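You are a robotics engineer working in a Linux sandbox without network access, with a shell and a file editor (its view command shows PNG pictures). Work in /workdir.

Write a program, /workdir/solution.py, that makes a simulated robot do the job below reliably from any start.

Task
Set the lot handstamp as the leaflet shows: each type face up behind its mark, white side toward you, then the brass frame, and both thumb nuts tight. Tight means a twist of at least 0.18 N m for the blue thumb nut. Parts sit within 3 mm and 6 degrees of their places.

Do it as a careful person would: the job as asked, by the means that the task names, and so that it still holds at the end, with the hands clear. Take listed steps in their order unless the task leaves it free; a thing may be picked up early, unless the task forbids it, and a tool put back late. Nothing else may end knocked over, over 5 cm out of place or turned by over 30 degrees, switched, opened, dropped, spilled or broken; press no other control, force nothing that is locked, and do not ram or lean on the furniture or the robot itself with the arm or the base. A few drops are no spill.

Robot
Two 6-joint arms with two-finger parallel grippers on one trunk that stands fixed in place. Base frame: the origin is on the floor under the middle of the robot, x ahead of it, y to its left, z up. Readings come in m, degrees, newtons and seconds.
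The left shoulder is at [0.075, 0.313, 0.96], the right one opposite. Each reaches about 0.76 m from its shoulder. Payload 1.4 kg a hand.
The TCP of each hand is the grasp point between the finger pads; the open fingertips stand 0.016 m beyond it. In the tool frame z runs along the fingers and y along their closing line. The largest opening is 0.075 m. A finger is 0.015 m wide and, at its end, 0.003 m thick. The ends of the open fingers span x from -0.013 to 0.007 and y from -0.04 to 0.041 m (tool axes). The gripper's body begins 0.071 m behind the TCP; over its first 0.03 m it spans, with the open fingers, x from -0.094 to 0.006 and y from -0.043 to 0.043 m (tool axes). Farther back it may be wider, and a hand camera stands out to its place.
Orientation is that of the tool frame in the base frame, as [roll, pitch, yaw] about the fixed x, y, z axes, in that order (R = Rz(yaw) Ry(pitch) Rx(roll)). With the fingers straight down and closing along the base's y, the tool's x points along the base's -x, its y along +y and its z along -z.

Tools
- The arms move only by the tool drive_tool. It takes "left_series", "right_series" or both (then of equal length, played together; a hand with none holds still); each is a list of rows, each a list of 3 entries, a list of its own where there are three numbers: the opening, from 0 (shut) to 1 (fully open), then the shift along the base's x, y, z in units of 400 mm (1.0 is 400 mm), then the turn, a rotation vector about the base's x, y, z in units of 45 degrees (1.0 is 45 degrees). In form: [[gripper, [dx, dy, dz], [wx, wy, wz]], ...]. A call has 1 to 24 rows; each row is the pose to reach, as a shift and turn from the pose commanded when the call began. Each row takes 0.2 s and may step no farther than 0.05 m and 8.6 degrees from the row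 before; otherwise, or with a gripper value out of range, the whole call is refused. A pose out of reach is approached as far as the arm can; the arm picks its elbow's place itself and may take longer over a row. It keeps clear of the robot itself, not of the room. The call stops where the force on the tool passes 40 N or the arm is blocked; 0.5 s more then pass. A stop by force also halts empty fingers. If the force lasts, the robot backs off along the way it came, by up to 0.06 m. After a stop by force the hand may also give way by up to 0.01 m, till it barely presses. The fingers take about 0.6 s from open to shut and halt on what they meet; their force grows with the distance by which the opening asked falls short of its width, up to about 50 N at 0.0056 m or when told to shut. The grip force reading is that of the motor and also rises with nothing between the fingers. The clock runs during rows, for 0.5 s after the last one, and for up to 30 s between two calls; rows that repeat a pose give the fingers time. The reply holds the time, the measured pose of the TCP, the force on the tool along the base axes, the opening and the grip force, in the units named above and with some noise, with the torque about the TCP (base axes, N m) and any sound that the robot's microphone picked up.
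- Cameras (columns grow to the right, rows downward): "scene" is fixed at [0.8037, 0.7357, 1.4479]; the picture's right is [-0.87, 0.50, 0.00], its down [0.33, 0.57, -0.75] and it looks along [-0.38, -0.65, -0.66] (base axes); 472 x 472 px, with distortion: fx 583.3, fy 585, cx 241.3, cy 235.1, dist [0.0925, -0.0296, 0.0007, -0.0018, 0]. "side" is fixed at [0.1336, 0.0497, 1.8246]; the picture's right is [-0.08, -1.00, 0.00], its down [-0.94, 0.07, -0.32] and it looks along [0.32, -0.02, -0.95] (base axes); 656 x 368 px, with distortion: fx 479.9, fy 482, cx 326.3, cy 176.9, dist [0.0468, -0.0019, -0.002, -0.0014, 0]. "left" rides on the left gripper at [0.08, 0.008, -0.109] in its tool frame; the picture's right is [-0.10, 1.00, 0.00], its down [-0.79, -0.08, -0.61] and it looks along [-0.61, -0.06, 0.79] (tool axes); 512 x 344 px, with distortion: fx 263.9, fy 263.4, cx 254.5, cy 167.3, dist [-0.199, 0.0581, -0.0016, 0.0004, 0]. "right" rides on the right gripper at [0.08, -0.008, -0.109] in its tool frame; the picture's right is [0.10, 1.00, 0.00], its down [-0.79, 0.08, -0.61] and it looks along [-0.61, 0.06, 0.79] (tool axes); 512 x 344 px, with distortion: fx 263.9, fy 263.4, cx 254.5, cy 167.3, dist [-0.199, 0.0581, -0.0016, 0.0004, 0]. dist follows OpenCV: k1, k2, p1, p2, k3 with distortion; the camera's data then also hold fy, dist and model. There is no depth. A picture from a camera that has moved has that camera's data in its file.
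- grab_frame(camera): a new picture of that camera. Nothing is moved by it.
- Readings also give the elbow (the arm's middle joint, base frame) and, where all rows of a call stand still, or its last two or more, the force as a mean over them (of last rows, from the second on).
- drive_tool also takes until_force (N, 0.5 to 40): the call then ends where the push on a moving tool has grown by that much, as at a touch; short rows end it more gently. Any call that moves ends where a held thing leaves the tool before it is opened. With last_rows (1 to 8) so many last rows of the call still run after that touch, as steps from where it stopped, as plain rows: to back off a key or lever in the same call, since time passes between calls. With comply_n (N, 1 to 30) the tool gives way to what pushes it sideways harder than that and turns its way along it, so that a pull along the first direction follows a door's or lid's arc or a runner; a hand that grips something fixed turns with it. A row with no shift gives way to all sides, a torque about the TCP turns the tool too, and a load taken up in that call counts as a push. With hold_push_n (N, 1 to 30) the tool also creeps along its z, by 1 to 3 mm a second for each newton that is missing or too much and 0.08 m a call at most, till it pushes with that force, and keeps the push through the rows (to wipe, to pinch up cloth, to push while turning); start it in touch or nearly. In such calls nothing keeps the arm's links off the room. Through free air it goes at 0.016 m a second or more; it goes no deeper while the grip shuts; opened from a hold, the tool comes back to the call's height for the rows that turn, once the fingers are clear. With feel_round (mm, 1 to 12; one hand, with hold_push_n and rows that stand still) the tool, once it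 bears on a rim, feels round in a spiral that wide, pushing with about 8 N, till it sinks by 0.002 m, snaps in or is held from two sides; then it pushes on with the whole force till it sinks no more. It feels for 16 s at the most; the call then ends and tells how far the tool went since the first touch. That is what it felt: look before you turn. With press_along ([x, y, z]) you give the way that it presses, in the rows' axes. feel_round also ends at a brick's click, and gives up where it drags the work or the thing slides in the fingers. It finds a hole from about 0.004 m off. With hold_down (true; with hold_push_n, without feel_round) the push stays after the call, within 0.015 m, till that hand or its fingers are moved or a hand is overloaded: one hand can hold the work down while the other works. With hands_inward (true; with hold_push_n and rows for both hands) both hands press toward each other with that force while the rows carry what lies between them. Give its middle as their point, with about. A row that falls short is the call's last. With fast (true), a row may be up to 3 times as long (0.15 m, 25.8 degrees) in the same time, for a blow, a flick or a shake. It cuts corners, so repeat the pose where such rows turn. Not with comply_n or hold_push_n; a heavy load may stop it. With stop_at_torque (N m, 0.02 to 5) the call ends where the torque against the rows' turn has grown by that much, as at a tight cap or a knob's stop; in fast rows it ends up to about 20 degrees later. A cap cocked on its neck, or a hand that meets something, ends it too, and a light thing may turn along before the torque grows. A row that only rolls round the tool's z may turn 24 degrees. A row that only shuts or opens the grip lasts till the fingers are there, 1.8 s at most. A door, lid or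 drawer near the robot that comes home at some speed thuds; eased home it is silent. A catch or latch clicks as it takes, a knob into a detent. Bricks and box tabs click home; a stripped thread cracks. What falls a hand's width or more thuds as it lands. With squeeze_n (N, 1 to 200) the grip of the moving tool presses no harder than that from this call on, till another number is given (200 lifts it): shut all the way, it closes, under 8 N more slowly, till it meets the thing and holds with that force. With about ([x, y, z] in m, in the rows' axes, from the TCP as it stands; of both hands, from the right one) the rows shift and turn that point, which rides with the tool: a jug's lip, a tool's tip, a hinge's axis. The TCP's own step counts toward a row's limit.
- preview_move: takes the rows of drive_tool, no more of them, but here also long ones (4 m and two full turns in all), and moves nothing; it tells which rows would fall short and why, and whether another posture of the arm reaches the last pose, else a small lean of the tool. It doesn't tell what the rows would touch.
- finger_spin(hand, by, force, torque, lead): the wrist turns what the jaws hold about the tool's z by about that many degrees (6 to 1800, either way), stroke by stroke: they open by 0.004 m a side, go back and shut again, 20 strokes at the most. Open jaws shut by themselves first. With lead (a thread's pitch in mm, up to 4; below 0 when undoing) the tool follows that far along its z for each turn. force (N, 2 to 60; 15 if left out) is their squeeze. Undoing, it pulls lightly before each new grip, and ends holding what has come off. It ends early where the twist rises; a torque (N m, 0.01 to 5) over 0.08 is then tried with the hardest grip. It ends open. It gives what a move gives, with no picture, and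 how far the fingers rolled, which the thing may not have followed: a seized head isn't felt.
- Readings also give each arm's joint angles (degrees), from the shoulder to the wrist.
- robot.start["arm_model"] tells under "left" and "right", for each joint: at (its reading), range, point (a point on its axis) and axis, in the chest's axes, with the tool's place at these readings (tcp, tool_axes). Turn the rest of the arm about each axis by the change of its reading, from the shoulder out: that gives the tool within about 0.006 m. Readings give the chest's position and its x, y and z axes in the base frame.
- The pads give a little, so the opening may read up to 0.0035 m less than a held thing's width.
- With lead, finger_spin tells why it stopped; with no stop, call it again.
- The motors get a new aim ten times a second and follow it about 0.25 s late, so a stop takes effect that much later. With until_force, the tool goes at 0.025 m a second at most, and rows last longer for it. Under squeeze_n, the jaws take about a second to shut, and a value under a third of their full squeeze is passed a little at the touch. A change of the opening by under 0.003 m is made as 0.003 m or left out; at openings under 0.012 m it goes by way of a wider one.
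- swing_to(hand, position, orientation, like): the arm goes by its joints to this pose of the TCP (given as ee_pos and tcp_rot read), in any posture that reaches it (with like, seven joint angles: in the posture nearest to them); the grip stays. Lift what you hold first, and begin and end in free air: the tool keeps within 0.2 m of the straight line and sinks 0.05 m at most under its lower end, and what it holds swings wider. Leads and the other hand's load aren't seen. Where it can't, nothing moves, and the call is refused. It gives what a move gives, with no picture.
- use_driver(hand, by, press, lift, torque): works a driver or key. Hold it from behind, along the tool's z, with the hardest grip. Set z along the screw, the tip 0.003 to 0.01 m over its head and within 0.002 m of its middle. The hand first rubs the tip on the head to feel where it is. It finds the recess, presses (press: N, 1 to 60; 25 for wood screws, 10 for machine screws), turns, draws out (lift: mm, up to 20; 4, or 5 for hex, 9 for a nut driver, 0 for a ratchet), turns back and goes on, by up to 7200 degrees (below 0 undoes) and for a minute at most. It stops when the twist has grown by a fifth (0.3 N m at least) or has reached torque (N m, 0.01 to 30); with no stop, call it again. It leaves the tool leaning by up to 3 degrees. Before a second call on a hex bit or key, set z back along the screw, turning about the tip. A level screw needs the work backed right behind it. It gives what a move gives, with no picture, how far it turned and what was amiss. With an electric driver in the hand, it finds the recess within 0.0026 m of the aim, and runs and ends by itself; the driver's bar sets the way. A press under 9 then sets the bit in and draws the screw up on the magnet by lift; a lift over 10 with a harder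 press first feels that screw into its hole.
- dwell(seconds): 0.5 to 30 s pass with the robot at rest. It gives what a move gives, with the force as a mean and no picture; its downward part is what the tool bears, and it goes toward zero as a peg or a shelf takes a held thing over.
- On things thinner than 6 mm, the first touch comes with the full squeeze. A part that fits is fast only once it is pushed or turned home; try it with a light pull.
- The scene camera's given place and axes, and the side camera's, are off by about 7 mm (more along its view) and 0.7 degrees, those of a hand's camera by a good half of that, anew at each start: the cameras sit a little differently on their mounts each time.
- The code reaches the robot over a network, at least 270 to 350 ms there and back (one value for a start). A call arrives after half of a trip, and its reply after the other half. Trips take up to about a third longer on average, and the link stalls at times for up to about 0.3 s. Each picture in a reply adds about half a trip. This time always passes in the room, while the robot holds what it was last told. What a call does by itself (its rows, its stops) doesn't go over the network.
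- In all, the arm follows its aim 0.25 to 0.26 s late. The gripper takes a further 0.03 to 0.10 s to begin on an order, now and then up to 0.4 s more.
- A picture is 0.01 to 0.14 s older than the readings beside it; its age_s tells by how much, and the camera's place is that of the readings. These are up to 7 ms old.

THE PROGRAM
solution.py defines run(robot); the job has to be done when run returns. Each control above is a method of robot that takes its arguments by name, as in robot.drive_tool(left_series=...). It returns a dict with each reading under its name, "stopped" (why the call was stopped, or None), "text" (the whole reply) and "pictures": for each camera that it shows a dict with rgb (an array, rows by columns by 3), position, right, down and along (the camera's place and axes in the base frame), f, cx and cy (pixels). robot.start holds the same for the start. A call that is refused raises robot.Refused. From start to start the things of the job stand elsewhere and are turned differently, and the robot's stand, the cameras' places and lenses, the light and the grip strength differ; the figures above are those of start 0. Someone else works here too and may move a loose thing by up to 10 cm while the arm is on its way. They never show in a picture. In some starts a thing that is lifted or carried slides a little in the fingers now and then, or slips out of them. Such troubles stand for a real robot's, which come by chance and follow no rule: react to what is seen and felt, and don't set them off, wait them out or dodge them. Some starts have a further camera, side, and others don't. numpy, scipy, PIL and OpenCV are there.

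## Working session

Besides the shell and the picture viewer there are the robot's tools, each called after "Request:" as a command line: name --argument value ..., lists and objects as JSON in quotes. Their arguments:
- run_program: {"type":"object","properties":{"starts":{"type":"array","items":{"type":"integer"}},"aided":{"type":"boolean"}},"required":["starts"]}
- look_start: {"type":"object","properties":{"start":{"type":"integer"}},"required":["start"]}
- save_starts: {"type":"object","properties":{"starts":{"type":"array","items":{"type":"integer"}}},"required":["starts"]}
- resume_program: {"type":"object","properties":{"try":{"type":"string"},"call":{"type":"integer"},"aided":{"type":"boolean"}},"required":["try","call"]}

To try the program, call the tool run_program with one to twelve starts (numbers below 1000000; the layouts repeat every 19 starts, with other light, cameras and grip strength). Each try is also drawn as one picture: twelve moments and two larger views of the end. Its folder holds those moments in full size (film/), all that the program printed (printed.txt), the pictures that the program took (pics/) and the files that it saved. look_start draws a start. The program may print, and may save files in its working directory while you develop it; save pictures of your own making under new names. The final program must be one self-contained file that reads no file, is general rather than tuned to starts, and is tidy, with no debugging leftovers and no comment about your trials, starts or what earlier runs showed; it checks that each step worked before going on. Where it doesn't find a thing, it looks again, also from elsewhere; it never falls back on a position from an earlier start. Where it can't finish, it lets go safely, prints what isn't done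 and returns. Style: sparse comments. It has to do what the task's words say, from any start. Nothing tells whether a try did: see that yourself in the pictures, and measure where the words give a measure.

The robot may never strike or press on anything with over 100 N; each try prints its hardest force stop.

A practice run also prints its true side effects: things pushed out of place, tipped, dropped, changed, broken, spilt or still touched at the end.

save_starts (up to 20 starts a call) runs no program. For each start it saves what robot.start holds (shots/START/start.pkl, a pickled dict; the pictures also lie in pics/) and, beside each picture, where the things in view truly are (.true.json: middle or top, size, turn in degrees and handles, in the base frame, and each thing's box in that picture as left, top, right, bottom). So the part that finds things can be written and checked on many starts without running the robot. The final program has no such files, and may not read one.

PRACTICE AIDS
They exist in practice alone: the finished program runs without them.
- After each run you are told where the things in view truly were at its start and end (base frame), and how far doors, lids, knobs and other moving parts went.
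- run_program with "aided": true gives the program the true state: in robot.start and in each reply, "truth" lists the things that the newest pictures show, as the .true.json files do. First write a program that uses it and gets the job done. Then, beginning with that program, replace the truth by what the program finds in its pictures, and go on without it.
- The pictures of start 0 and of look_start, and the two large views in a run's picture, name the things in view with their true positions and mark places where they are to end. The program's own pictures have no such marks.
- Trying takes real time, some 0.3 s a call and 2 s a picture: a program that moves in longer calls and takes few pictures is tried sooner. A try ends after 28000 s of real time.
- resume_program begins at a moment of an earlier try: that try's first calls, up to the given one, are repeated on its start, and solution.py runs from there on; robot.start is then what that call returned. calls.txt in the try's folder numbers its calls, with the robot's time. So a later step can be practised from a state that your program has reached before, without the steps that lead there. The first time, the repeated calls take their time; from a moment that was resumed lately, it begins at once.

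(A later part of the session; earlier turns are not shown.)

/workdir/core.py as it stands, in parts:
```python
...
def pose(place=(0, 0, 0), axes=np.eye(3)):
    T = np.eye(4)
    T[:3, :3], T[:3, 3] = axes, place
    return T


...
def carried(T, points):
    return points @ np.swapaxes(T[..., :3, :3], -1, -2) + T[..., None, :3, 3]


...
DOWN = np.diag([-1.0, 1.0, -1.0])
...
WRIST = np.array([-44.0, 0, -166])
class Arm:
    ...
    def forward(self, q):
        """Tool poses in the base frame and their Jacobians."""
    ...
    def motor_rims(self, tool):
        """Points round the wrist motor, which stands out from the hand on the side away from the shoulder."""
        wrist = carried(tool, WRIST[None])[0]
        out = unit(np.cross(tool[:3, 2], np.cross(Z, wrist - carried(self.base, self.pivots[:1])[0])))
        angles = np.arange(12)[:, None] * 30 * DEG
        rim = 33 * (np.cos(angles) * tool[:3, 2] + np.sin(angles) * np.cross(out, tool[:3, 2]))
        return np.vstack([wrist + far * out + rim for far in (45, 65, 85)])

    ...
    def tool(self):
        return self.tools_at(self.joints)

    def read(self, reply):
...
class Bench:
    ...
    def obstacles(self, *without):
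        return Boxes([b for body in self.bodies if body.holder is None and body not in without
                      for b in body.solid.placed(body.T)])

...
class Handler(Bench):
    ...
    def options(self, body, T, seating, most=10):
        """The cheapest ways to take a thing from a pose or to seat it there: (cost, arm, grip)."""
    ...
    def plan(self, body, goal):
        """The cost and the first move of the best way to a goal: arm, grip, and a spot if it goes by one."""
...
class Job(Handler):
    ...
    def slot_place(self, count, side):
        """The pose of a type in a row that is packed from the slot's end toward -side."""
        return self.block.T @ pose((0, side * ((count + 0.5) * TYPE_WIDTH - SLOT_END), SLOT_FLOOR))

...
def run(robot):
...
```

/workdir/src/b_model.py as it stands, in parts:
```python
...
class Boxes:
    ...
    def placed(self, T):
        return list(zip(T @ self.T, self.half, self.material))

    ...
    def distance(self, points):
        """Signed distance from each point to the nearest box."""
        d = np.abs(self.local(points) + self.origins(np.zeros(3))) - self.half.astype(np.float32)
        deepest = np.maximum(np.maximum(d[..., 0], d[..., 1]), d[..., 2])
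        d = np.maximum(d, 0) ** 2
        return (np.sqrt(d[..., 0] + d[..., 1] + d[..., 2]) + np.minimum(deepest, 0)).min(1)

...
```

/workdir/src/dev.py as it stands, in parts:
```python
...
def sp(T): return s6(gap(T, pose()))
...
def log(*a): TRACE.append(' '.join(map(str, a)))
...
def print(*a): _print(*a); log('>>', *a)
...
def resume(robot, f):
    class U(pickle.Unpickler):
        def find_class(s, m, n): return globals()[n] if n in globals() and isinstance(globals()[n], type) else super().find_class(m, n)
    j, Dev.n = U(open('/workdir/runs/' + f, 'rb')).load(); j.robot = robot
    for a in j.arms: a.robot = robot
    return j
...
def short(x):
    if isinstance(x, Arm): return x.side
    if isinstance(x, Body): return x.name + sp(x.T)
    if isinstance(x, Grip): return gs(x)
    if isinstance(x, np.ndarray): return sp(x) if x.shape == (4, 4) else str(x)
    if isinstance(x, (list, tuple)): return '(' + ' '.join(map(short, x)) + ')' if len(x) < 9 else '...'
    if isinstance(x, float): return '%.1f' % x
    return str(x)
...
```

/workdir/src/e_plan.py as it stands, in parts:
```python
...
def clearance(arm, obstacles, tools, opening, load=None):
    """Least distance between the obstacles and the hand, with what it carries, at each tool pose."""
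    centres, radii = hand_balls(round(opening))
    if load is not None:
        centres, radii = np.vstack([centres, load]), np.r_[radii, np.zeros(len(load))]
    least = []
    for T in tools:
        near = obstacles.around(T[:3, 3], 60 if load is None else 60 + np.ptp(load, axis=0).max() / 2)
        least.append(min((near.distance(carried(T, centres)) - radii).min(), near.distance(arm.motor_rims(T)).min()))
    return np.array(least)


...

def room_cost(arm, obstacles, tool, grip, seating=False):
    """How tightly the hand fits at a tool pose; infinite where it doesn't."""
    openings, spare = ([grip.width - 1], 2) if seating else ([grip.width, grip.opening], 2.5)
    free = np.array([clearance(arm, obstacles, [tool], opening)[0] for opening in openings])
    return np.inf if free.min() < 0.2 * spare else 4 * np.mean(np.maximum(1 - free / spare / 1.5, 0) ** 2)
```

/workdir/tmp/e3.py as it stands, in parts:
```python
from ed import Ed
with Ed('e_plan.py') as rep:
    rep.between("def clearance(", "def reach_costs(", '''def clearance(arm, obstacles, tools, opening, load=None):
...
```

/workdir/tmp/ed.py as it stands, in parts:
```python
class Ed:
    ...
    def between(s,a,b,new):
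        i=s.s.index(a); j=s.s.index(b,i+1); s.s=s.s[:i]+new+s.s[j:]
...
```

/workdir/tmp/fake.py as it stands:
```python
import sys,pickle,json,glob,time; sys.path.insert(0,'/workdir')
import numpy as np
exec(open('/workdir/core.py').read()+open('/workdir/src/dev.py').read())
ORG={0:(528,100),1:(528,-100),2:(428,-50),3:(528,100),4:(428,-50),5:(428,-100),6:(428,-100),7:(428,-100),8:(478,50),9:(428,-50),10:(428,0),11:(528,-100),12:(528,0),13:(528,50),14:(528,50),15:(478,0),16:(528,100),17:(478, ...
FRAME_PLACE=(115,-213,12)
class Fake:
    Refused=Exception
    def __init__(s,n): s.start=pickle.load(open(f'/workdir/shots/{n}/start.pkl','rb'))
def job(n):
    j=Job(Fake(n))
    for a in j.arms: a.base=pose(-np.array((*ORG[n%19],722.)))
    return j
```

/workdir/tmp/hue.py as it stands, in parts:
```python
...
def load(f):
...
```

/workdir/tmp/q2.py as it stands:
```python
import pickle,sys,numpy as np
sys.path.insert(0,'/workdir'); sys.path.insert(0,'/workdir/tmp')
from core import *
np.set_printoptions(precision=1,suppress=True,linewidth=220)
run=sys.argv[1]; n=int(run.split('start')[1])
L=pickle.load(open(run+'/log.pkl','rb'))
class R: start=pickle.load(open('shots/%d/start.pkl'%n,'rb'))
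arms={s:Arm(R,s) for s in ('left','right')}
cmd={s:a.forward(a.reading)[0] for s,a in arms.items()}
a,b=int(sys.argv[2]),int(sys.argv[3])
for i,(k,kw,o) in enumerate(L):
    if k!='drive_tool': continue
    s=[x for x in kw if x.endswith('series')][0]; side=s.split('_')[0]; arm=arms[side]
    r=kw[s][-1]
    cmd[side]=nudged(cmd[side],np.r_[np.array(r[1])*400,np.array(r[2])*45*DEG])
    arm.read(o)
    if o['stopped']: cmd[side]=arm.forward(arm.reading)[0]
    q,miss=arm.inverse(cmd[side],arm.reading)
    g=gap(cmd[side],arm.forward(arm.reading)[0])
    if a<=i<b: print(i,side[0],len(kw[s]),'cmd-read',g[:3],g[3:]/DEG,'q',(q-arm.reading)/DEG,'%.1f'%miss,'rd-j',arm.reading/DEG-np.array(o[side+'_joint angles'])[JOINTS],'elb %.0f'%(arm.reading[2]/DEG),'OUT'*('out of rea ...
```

View /workdir/tmp/m.jpg

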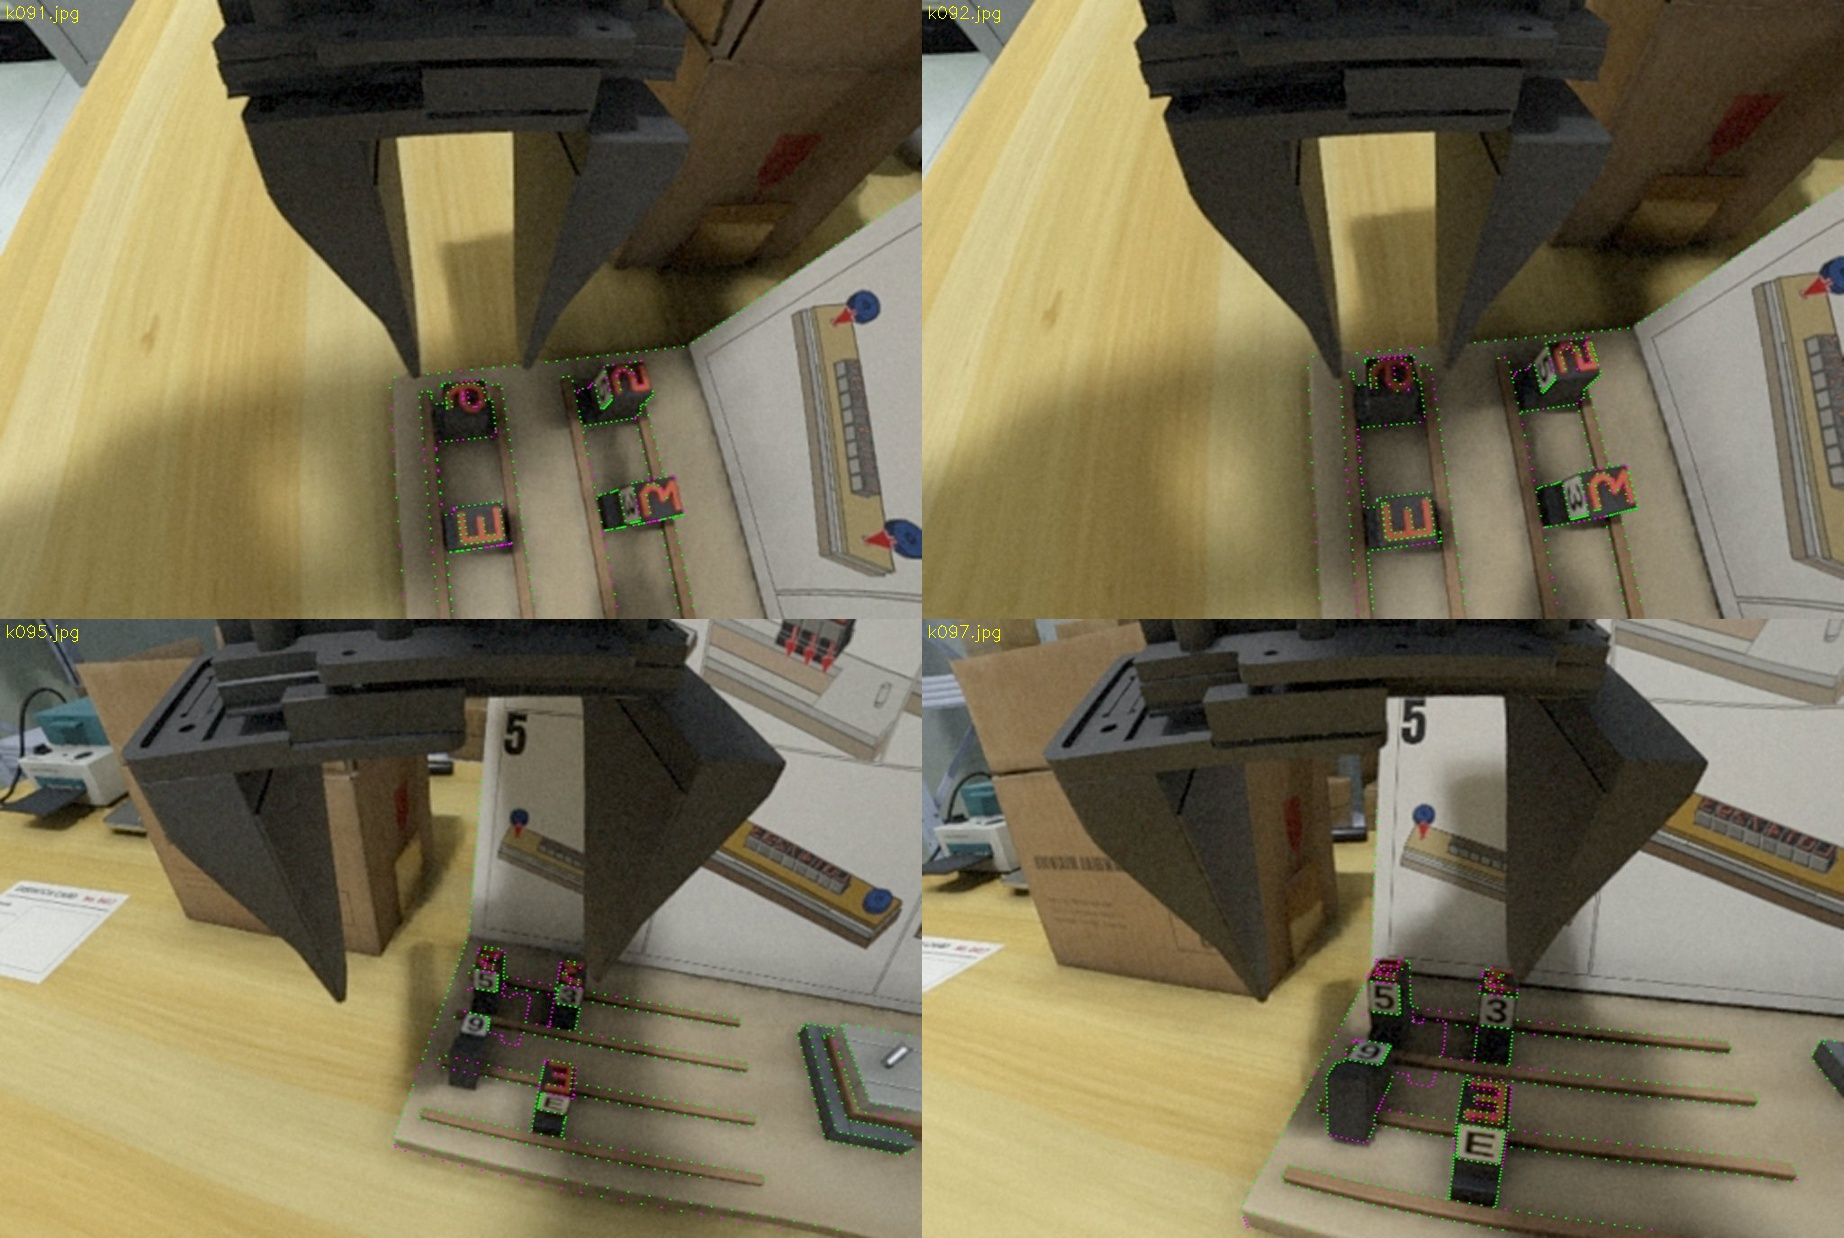

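```bash
cd /workdir && python tmp/q2.py runs/037_start108 262 280 2>&1 | cut -c1-250; python - <<'E'
import pickle
L=pickle.load(open('/workdir/runs/037_start108/log.pkl','rb'))
import numpy as np
np.set_printoptions(precision=1,suppress=True,linewidth=220)
for i in (268,269,271,272,273):
    print(i,[ (np.array(r[1])*400,np.array(r[2])*45) for r in L[i][1]['left_series']]); print(L[i][2]['text'][:700])
E
```

```text
263 l 2 cmd-read [-1.1 -1.4 -7.8] [0.7 0.2 0.3] q [ 0.4  0.8  0.1 -0.6  0.6  0.7] 0.0 rd-j [ 0.1 -0.1  0.2 -0.1  0.1  0. ] elb 58 
264 l 4 cmd-read [ 2.7 -2.3 11.2] [ 0.1 -1.2  0.2] q [ 0.3 -1.2 -0.4  0.4  0.5  0.5] 0.0 rd-j [ 0.   0.  -0.  -0.1 -0.  -0. ] elb 55 
266 l 21 cmd-read [ 1.3 -4.4 -0.6] [-0.6  0.3  0.2] q [ 0.4  0.5 -0.5  0.4 -0.6  0.6] 0.0 rd-j [ 0.  -0.1  0.2 -0.1 -0.  -0. ] elb 75 
268 l 3 cmd-read [-2.5 -1.8 -5.6] [0.1 0.8 0.2] q [ 0.2  0.5  0.4 -0.3  0.3  0.5] 0.0 rd-j [ 0.  -0.   0.   0.1  0.   0.1] elb 78 
269 l 2 cmd-read [3.8 0.4 6.6] [ 0.6 -0.9 -0. ] q [ 0.2 -0.9 -0.1 -0.1  0.3  0.2] 0.0 rd-j [ 0.   0.1 -0.1  0.1 -0.  -0.1] elb 78 
271 l 3 cmd-read [-15.1  -5.9 -17.5] [-1.4  3.2 -0.2] q [ 0.   1.9  1.4  0.2 -0.4 -0.2] 0.0 rd-j [ 0.1 -0.   0.1  0.   0.  -0. ] elb 78 
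272 l 2 cmd-read [-19.6  -7.2 -16.5] [-1.7  4.4  0. ] q [ 0.   1.8  1.4  1.5 -0.3  0. ] 0.0 rd-j [ 0.  -0.1  0.  -0.   0.  -0. ] elb 78 
273 l 2 cmd-read [-20.   -5.8 -16.6] [-1.6  4.5  0.3] q [-0.1  1.8  1.4  1.5 -0.2  0.2] 0.0 rd-j [-0.  -0.  -0.  -0.  -0.1  0.1] elb 78 
274 l 2 cmd-read [0. 0. 0.] [-0.  0.  0.] q [0. 0. 0. 0. 0. 0.] 0.0 rd-j [ 0.1 -0.1  0.1  0.1  0.1 -0. ] elb 78 
276 l 2 cmd-read [-0.5 -0.2  0.1] [-0.   0.1 -0. ] q [ 0.  -0.   0.1  0.1  0.  -0. ] 0.0 rd-j [ 0.1 -0.   0.   0.1 -0.1  0.1] elb 78 
277 l 4 cmd-read [3.8 1.3 9.6] [ 0.4 -1.3  0.1] q [-0.  -1.3 -0.1 -0.1 -0.   0.1] 0.0 rd-j [ 0.  -0.1  0.1 -0.  -0.  -0.1] elb 75 
278 l 23 cmd-read [ 1.2  1.5 -3.4] [ 0.1  0.5 -0. ] q [-0.3  0.8 -0.8  0.4 -0.2 -0.2] 0.0 rd-j [-0.  0. -0.  0.  0.  0.] elb 68 
268 [(array([ -5.1,   1.3, -17.8]), array([0.6, 0.4, 0.1])), (array([ -5.8,   1.3, -25.8]), array([0.8, 0.3, 0.2])), (array([ -6.1,   1.3, -28.7]), array([0.9, 0.2, 0.3]))]
clock: 629.6
left_ee_pos: [0.4843, 0.3598, 0.7775]
left_tcp_rot: [177.8, -10.9, -87.2]
left_contact_force: [-0.5, 0.9, 0.2]
left_wrist_torque: [-0.01, 0.03, -0.01]
left_opening: 0.0301
left_finger_force: 0.0
left_joint angles: [-17.5, 52.5, 0.0, 78.3, 54.1, 80.0, 74.6]
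left_elbow: [0.2791, 0.369, 1.121]
right_ee_pos: [0.2312, -0.4877, 0.9515]
right_tcp_rot: [-178.3, 0.4, -177.2]
right_contact_force: [0.2, 0.6, 1.0]
right_wrist_torque: [0.01, -0.01, 0.02]
right_opening: 0.0246
right_finger_force: 0.0
right_joint angles: [-40.2, 1.7, 0.0, 109.4, 67.5, 91.0, -43.0]
right_elbow: [0.081, -0.318, 1.224]
left joints allow a turn about the tool's z of: [200.0, -40.0]
chest position: [0.0001, -0.0, 0
269 [(array([ 8. ,  2.7, 13.6]), array([ 0.6, -1.8, -0. ])), (array([ 8.3,  2.8, 14.5]), array([ 0.7, -1.8, -0. ]))]
clock: 631.0
left_ee_pos: [0.4863, 0.3604, 0.7798]
left_tcp_rot: [177.9, -10.8, -87.0]
left_contact_force: [1.0, 0.9, -0.1]
left_wrist_torque: [-0.02, -0.01, -0.01]
left_opening: 0.0301
left_finger_force: 0.1
left_joint angles: [-17.5, 52.4, 0.0, 77.8, 54.5, 80.1, 75.0]
left_elbow: [0.2791, 0.369, 1.121]
right_ee_pos: [0.2312, -0.4877, 0.9515]
right_tcp_rot: [-178.3, 0.4, -177.2]
right_contact_force: [0.0, 0.2, 0.7]
right_wrist_torque: [0.04, -0.01, -0.02]
right_opening: 0.0246
right_finger_force: 0.0
right_joint angles: [-40.2, 1.7, 0.0, 109.4, 67.5, 91.0, -43.0]
right_elbow: [0.081, -0.318, 1.224]
left joints allow a turn about the tool's z of: [200.0, -40.0]
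chest position: [0.0001, -0.0,
271 [(array([ -8. ,  -2.3, -24.7]), array([-1.1,  1.5, -0.2])), (array([ -8.3,  -2.1, -32.3]), array([-1.2,  1.3, -0.3])), (array([ -8.4,  -2. , -35.1]), array([-1.2,  1.2, -0.3]))]
clock: 634.7
left_ee_pos: [0.4968, 0.3648, 0.7689]
left_tcp_rot: [-179.1, -10.1, -87.6]
left_contact_force: [-0.4, -0.3, 1.2]
left_wrist_torque: [0.03, -0.04, 0.02]
left_opening: 0.0301
left_finger_force: 0.1
left_joint angles: [-17.7, 53.4, 0.0, 78.3, 50.0, 80.0, 74.7]
left_elbow: [0.281, 0.37, 1.117]
right_ee_pos: [0.2312, -0.4876, 0.9515]
right_tcp_rot: [-178.3, 0.4, -177.2]
right_contact_force: [0.8, 0.4, 1.1]
right_wrist_torque: [0.01, 0.02, 0.04]
right_opening: 0.0246
right_finger_force: 0.0
right_joint angles: [-40.2, 1.7, 0.0, 109.4, 67.5, 91.0, -43.0]
right_elbow: [0.081, -0.318, 1.224]
left joints allow a turn about the tool's z of: [200.0, -40.0]
chest position: [0.0, -0.0001, 0.9
272 [(array([-0.1, -1. ,  3.5]), array([-0.1,  0.2,  0.1])), (array([-3.4, -2.5,  0.6]), array([-0.4,  1. ,  0.1]))]
clock: 636.1
left_ee_pos: [0.498, 0.3636, 0.7685]
left_tcp_rot: [-178.8, -10.2, -87.8]
left_contact_force: [-0.6, -0.7, 1.7]
left_wrist_torque: [0.01, -0.03, 0.02]
left_opening: 0.0301
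left_finger_force: 0.1
left_joint angles: [-17.5, 53.5, 0.0, 78.4, 49.7, 79.8, 74.7]
left_elbow: [0.281, 0.37, 1.117]
right_ee_pos: [0.2312, -0.4877, 0.9515]
right_tcp_rot: [-178.3, 0.4, -177.2]
right_contact_force: [0.8, 0.5, 0.1]
right_wrist_torque: [0.0, 0.05, 0.03]
right_opening: 0.0246
right_finger_force: 0.1
right_joint angles: [-40.2, 1.7, 0.0, 109.4, 67.5, 91.0, -43.0]
right_elbow: [0.081, -0.318, 1.224]
left joints allow a turn about the tool's z of: [200.0, -40.0]
the left forearm leant on something,
273 [(array([3.5, 2.4, 2.6]), array([ 0.4, -0.8,  0.3])), (array([-0.1,  1.6, -0.2]), array([0.1, 0.1, 0.4]))]
clock: 637.4
left_ee_pos: [0.4982, 0.3638, 0.7684]
left_tcp_rot: [-178.8, -10.2, -87.7]
left_contact_force: [0.6, -0.5, 1.3]
left_wrist_torque: [0.0, -0.07, 0.01]
left_opening: 0.0301
left_finger_force: 0.1
left_joint angles: [-17.5, 53.5, 0.0, 78.4, 49.7, 79.9, 74.7]
left_elbow: [0.281, 0.37, 1.117]
right_ee_pos: [0.2312, -0.4876, 0.9515]
right_tcp_rot: [-178.3, 0.4, -177.2]
right_contact_force: [0.2, 0.1, 0.3]
right_wrist_torque: [-0.01, 0.02, 0.01]
right_opening: 0.0246
right_finger_force: 0.0
right_joint angles: [-40.2, 1.7, 0.0, 109.4, 67.5, 91.0, -43.0]
right_elbow: [0.081, -0.318, 1.224]
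left joints allow a turn about the tool's z of: [200.0, -40.0]
the left forearm leant on something
```

```bash
cd /workdir && python - <<'E'
import pickle,glob,collections,re
known=re.compile(r'^(clock|left_|right_|chest|left joints|right joints|truth)')
C=collections.Counter()
for f in sorted(glob.glob('runs/*/log.pkl')):
    L=pickle.load(open(f,'rb'))
    for i,(k,kw,o) in enumerate(L):
        for l in o.get('text','').split('\n'):
            if l and not known.match(l):
                C[re.sub(r'[-\d.]+','#',l)[:150]]+=1
                if 'leant' in l or 'lean' in l: print(f,i,l[:250])
for k,v in C.most_common(60): print(v,k)
E
```

```text
Traceback (most recent call last):
  File "<stdin>", line 6, in <module>
ValueError: not enough values to unpack (expected 3, got 2)
```

```bash
cd /workdir && cat > tmp/msgs.py <<'E'
import pickle,glob,collections,re,sys
known=re.compile(r'^(clock|left_|right_|chest|left joints|right joints|truth)')
C=collections.Counter()
for f in sorted(glob.glob('runs/%s*/log.pkl'%(sys.argv[1] if len(sys.argv)>1 else ''))):
    L=pickle.load(open(f,'rb'))
    for i,r in enumerate(L):
        o=r[-1]
        if not isinstance(o,dict): continue
        for l in o.get('text','').split('\n'):
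            if l and not known.match(l):
                C[re.sub(r'[-\d.]+','#',l)[:150]]+=1
                if 'lean' in l: print(f,i,l[:250])
for k,v in C.most_common(40): print(v,k)
E
python tmp/msgs.py
```

```text
Traceback (most recent call last):
  File "/workdir/tmp/msgs.py", line 7, in <module>
    o=r[-1]
      ~^^^^
IndexError: list index out of range
```

```bash
cd /workdir && sed -i 's/        o=r\[-1\]/        if not len(r): continue\n        o=r[-1] if isinstance(r,tuple) else None/' tmp/msgs.py && python tmp/msgs.py
```

```text
runs/035_start100/log.pkl 505 the right forearm leant on something, up to 5 N
runs/035_start111/log.pkl 337 the left forearm leant on something, up to 6 N
runs/035_start111/log.pkl 338 the left forearm leant on something, up to 5 N
runs/035_start111/log.pkl 340 the left forearm leant on something, up to 5 N
runs/037_start108/log.pkl 272 the left forearm leant on something, up to 5 N
runs/037_start108/log.pkl 273 the left forearm leant on something, up to 5 N
runs/037_start108/log.pkl 274 the left forearm leant on something, up to 6 N
1222 taken
120 stops so far: #
13 left hand out of reach, approached as far as the arm can: row # (row #: the arm can't take that pose from this posture; short by # m and # degrees)
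6 the left forearm leant on something, up to # N
6 stopped in row # (left hand): the torque grew by the amount asked; the commanded pose is now the measured one
2 stopped in row # (right hand): the held thing left the tool; the commanded pose is now the measured one
1 left hand out of reach, approached as far as the arm can: row # (row #: the arm would meet the other arm; short by # m and # degrees)
1 stopped in row # (left hand): the arm was blocked; the commanded pose is now the measured one
1 left hand out of reach, approached as far as the arm can: row # (row #: joint # at its end (# is at the shoulder); short by # m and # degrees)
1 right hand out of reach, approached as far as the arm can: row # (row #: joint #, # at its end (# is at the shoulder); short by # m and # degrees)
1 the right forearm leant on something, up to # N
1 stopped in row # (left hand): the held thing left the tool; the commanded pose is now the measured one
```

```bash
cd /workdir && cat > tmp/p5.py <<'E'
exec(open('/workdir/tmp/fake.py').read())
import os
def at(run,calls,side):
    n=int(run.split('start')[1]); L=pickle.load(open('runs/%s/log.pkl'%run,'rb'))
    cks=sorted(int(os.path.basename(f)[1:-3]) for f in glob.glob('runs/%s/c*.ck'%run))
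    ck=min([c for c in cks if c>calls[0]] or [cks[-1]])
    j=resume(Fake(n),'%s/c%d.ck'%(run,ck)); a=j.arms[side=='right']
    for i in calls:
        k,kw,o=L[i]
        if side+'_ee_pos' not in o: continue
        a.held=None; a.read(o); T=a.tool
        piv=carried(a.base,a.forward(a.joints)[2]); w=carried(T,WRIST[None])[0]
        R=a.motor_rims(T); leaf=Boxes(j.bodies[2].solid.placed(j.bodies[2].T)); d=leaf.distance(R); b=j.board.solid.distance(R)
        print(run,i,'LEANT' if 'leant' in o['text'] else '     ','tool',sp(T@inv(pose(axes=DOWN))),'wrist',w,'p2',piv[2],'p3',piv[3],'p4',piv[4],'leaf %.1f'%d.min(),R[d.argmin()],'carton %.1f'%b.min(),R[b.argmin()])
at('035_start100',range(500,510),'right')
at('035_start111',range(332,344),'left')
at('037_start108',range(266,278),'left')
E
python tmp/p5.py | cut -c1-280
```

```text
035_start100 500       tool [-1.0 -95.4 68.2 | 0.1 0.0 -0.0] wrist [ 43.1 -95.6 234.1] p2 [-177.2 -149.1  418.9] p3 [ 43.1 -95.4 308.5] p4 [ 81.6 -86.2 234.4] leaf 0.2 [121.8 -59.4 205.6] carton 194.0 [ 86.8 -84.9 201.1]
035_start100 502       tool [-1.4 -95.2 70.0 | 0.1 0.2 0.2] wrist [ 43.3 -95.2 235.9] p2 [-177.4 -149.   419.1] p3 [ 43.5 -95.  310.2] p4 [ 81.7 -85.8 236. ] leaf 0.5 [121.8 -59.  207. ] carton 195.6 [ 86.9 -84.5 202.7]
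035_start100 504       tool [1.7 -94.2 66.1 | 0.3 -0.3 0.3] wrist [ 45.  -95.  232.3] p2 [-175.7 -148.7  417.2] p3 [ 44.5 -95.  306.6] p4 [ 83.4 -85.6 232.9] leaf -0.9 [123.8 -58.7 204.3] carton 192.6 [ 88.8 -84.2 199.6]
035_start100 505 LEANT tool [2.5 -94.7 62.6 | 0.1 -0.6 0.2] wrist [ 44.9 -94.7 229.1] p2 [-174.9 -148.3  416.3] p3 [ 44.1 -94.7 303.4] p4 [ 83.3 -85.3 229.8] leaf -0.1 [123.8 -58.5 201.3] carton 189.7 [ 88.9 -84.  196.5]
035_start100 506       tool [-0.0 -94.6 62.4 | 0.1 -0.5 0.2] wrist [ 42.6 -94.6 228.8] p2 [-176.2 -148.3  417.6] p3 [ 42.  -94.6 303.1] p4 [ 81.  -85.1 229.4] leaf -0.7 [121.4 -58.2 200.9] carton 189.4 [ 86.6 -83.8 196.1]
035_start100 507       tool [-0.5 -95.0 62.4 | 0.4 -0.4 -0.0] wrist [ 42.4 -96.1 228.7] p2 [-176.3 -149.   418. ] p3 [ 41.8 -96.  303. ] p4 [ 80.9 -86.7 229.3] leaf -0.6 [121.3 -59.8 200.8] carton 188.9 [ 86.3 -85.2 196. ]
035_start100 508       tool [-0.7 -95.5 62.5 | 0.3 -0.4 0.2] wrist [ 42.2 -96.1 228.8] p2 [-176.4 -149.1  418.1] p3 [ 41.7 -96.1 303.1] p4 [ 80.7 -86.7 229.4] leaf -0.4 [121.1 -59.9 200.9] carton 189.0 [ 86.1 -85.3 196.1]
035_start100 509       tool [-1.2 -96.0 62.5 | 0.2 -0.5 -0.0] wrist [ 41.4 -96.5 228.9] p2 [-177.  -149.3  418.8] p3 [ 40.8 -96.5 303.2] p4 [ 79.9 -87.1 229.5] leaf 0.3 [120.4 -60.3 201. ] carton 189.0 [ 85.4 -85.8 196.3]
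035_start111 332       tool [3.2 25.3 61.8 | -3.6 11.5 90.1] wrist [ 17.   96.4 217.6] p2 [-221.5  148.9  337.8] p3 [ 20.6  95.4 291.8] p4 [ 55.7  87.8 215.9] leaf 11.5 [104.3 102.8 192. ] carton 174.7 [ 58.1  81.2 182.9]
035_start111 333       tool [3.4 24.8 54.9 | -4.1 11.0 90.0] wrist [ 15.3  95.9 210.7] p2 [-222.3  148.7  339.5] p3 [ 18.1  95.2 285. ] p4 [ 54.   87.3 209.6] leaf 11.1 [ 99.5  88.5 176.5] carton 168.2 [ 56.7  80.6 176.6]
035_start111 334       tool [0.2 24.9 52.8 | -7.6 8.2 89.8] wrist [  1.   97.2 208.5] p2 [-234.2  150.3  364.4] p3 [ -1.4  97.6 282.8] p4 [ 39.6  88.4 210.2] leaf 23.6 [ 87.4  89.2 180.4] carton 167.9 [ 44.7  81.5 177.5]
035_start111 335       tool [0.2 24.7 52.6 | -7.6 8.2 89.8] wrist [  1.   97.  208.3] p2 [-234.1  150.2  364.3] p3 [ -1.4  97.4 282.6] p4 [ 39.6  88.2 210. ] leaf 23.5 [ 87.4  89.  180.2] carton 167.7 [ 44.7  81.3 177.3]
035_start111 337 LEANT tool [7.7 38.1 75.2 | -47.0 49.6 82.5] wrist [  6.6 205.2 115.2] p2 [-208.7  205.7  319.9] p3 [  7.1 205.4 189.4] p4 [ 46.2 205.3 115.1] leaf -0.4 [ 91.5 233.   97.3] carton 80.6 [ 51.4 204.1  81.9]
035_start111 338 LEANT tool [7.5 36.7 75.6 | -47.5 50.2 82.4] wrist [  6.2 204.2 113.4] p2 [-208.6  205.2  319.6] p3 [  6.4 204.5 187.7] p4 [ 45.8 204.4 113.6] leaf -0.6 [ 91.2 231.7  95.6] carton 79.1 [ 51.1 202.6  80.4]
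035_start111 340 LEANT tool [5.4 35.2 78.8 | -35.4 39.8 86.9] wrist [  6.9 187.7 157.6] p2 [-218.5  196.3  345.1] p3 [  6.7 187.9 231.9] p4 [ 46.5 186.4 158.1] leaf 6.1 [ 92.3 191.4 125.8] carton 123.8 [ 52.3 193.  125.6]
035_start111 341       tool [9.1 33.4 76.5 | -27.7 32.1 88.7] wrist [ 12.  170.4 180.2] p2 [-221.6  187.4  350.8] p3 [ 10.8 170.5 254.5] p4 [ 51.5 167.6 181.1] leaf 7.0 [ 98.2 176.4 151. ] carton 146.3 [ 57.1 162.4 148.3]
035_start111 342       tool [11.7 37.2 62.1 | -27.4 30.8 88.5] wrist [ 13.9 172.2 168.2] p2 [-218.2  188.2  343.4] p3 [ 12.4 172.4 242.5] p4 [ 53.4 169.6 169.4] leaf 2.1 [100.2 179.1 139.7] carton 135.7 [ 59.2 165.  136.4]
035_start111 343       tool [8.7 36.6 58.7 | -30.3 28.0 87.8] wrist [  3.  171.7 164.5] p2 [-225.2  188.   358.2] p3 [ -3.9 172.3 238.5] p4 [ 42.3 169.  168.4] leaf 11.5 [ 91.1 178.4 142.2] carton 133.9 [ 50.4 164.4 136. ]
037_start108 266       tool [-44.5 309.6 79.1 | -7.5 8.5 88.6] wrist [-41.6 382.3 234.6] p2 [-260.5  316.8  404.9] p3 [-37.1 384.  308.8] p4 [ -3.9 393.7 232.4] leaf 90.1 [ 47.9 377.2 217.6] carton 11.7 [ 39.2 401.1 196.7]
037_start108 268       tool [-46.6 308.3 55.4 | -7.6 8.1 88.9] wrist [-44.8 380.4 211.3] p2 [-256.4  317.6  399.8] p3 [-40.9 382.  285.4] p4 [ -7.1 391.7 209.4] leaf 85.2 [ 44.7 375.1 194.8] carton -11.1 [ 36.2 399.2 173.9]
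037_start108 269       tool [-44.6 308.9 57.7 | -7.6 7.9 89.1] wrist [-43.4 380.7 213.7] p2 [-256.3  317.6  399.8] p3 [-39.6 382.2 287.8] p4 [ -5.6 392.  211.9] leaf 85.0 [ 46.2 375.5 197.5] carton -8.5 [ 37.7 399.5 176.5]
037_start108 271       tool [-34.0 313.1 46.9 | -9.2 5.0 88.8] wrist [-40.6 382.8 203.7] p2 [-253.9  318.9  396.4] p3 [-40.6 383.2 278. ] p4 [ -2.9 394.2 204. ] leaf 82.3 [ 49.6 377.9 191.9] carton -14.1 [ 42.2 402.3 170.9]
037_start108 272 LEANT tool [-32.8 311.9 46.5 | -9.5 4.8 88.6] wrist [-40.1 381.8 203.2] p2 [-253.6  318.4  396.2] p3 [-40.3 382.1 277.4] p4 [ -2.3 393.2 203.6] leaf 81.1 [ 50.3 376.8 191.8] carton -14.2 [ 43.  401.1 170.8]
037_start108 273 LEANT tool [-32.6 312.1 46.4 | -9.5 4.8 88.7] wrist [-40.  382.  203.1] p2 [-253.6  318.5  396.1] p3 [-40.3 382.3 277.3] p4 [ -2.2 393.4 203.5] leaf 81.1 [ 50.3 377.  191.8] carton -14.3 [ 43.  401.3 170.7]
037_start108 274 LEANT tool [-29.4 309.1 49.7 | -11.7 5.4 89.1] wrist [-40.  383.8 204. ] p2 [-254.2  319.3  396.5] p3 [-40.9 383.9 278.3] p4 [ -2.3 395.3 204.7] leaf 82.8 [ 50.5 378.7 194.4] carton -12.5 [ 43.5 402.4 172.5]
037_start108 275       tool [-28.9 309.3 49.5 | -11.8 5.4 89.0] wrist [-39.7 384.  203.8] p2 [-253.9  319.4  396.2] p3 [-40.6 384.1 278.1] p4 [ -2.  395.5 204.6] leaf 82.7 [ 50.9 378.9 194.3] carton -12.6 [ 43.9 402.6 172.4]
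037_start108 276       tool [-28.9 309.3 49.6 | -11.8 5.4 89.1] wrist [-39.8 383.9 203.9] p2 [-254.1  319.4  396.4] p3 [-40.8 384.  278.1] p4 [ -2.1 395.5 204.7] leaf 82.8 [ 50.7 378.9 194.5] carton -12.5 [ 43.8 402.6 172.5]
037_start108 277       tool [-29.7 308.9 87.9 | -11.5 5.9 89.1] wrist [-39.1 383.9 242.1] p2 [-263.9  316.2  409.1] p3 [-39.4 384.2 316.3] p4 [ -1.4 395.4 242.5] leaf 91.4 [ 51.4 378.8 231.8] carton 24.9 [ 25.1 396.6 209.9]
```

```bash
cd /workdir && PYTHONPATH=tmp python - <<'E'
from ed import Ed
with Ed('e_plan.py') as rep:
    rep("near.distance(arm.motor_rims(T)).min()))","near.distance(arm.motor_rims(T)).min() - 4))")
    rep.between("def room_cost(", None, '''def room_cost(arm, obstacles, tool, grip, seating=False):
    """How tightly the hand fits at a tool pose; infinite where it doesn't."""
    openings, least, ample = ([grip.width - 1], 0.9, 4.5) if seating else ([grip.width, grip.opening], 0.5, 3.75)
    free = np.array([clearance(arm, obstacles, [tool], opening)[0] for opening in openings])
    return np.inf if free.min() < least else 4 * np.mean(np.maximum(1 - free / ample, 0) ** 2)
''') if False else None
E
cat tmp/ed.py; cat > tmp/p6.py <<'E'
exec(open('/workdir/tmp/fake.py').read())
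j=resume(Fake(108),'037_start108/c102.ck')
b=[b for b in j.bodies if b.name=='type T'][0]
goal=j.slot_place(2,j.side); ob=j.obstacles(b)
for c,a,g in j.options(b,goal,True,14): print(short((c,a,g)), g.tool[:3,3]+16*g.tool[:3,2], clearance(a,ob,[goal@g.tool],15))
print(short(j.plan(b,goal)))
E
python tmp/p6.py
```

```text
class Ed:
    def __init__(s,p): s.p='/workdir/src/'+p; s.s=open(s.p).read()
    def __enter__(s): return s
    def __call__(s,a,b):
        assert s.s.count(a)==1,(s.s.count(a),a)
        s.s=s.s.replace(a,b)
    def between(s,a,b,new):
        i=s.s.index(a); j=s.s.index(b,i+1); s.s=s.s[:i]+new+s.s[j:]
    def __exit__(s,t,*a):
        if t is None: open(s.p,'w').write(s.s)
(6.1 left y90 t20 c1.8) [ 0.   1.8 21.3] [2.8]
(6.2 left y90 t30 c2.9) [ 0.   0.5 21.7] [1.9]
(6.9 left y-90 t40 c4.3) [ 0.  -1.  22.1] [0.6]
(7.1 left y-90 t30 c2.9) [-0.   0.5 21.7] [0.6]
(7.8 left y90 t20 c1.1) [-0.  -0.2 21.3] [0.8]
(8.1 left y90 t10 c1.2) [ 0.   2.9 20.9] [3.6]
(8.1 right y90 t40 c4.3) [ 0.   9.  22.1] [0.5]
(8.5 left y90 t10 c0.5) [ 0.   0.9 20.9] [1.6]
(8.6 left y90 t40 c4.3) [-0.  -1.  22.1] [1.]
(8.1 right y90 t40 c4.3 None)
```

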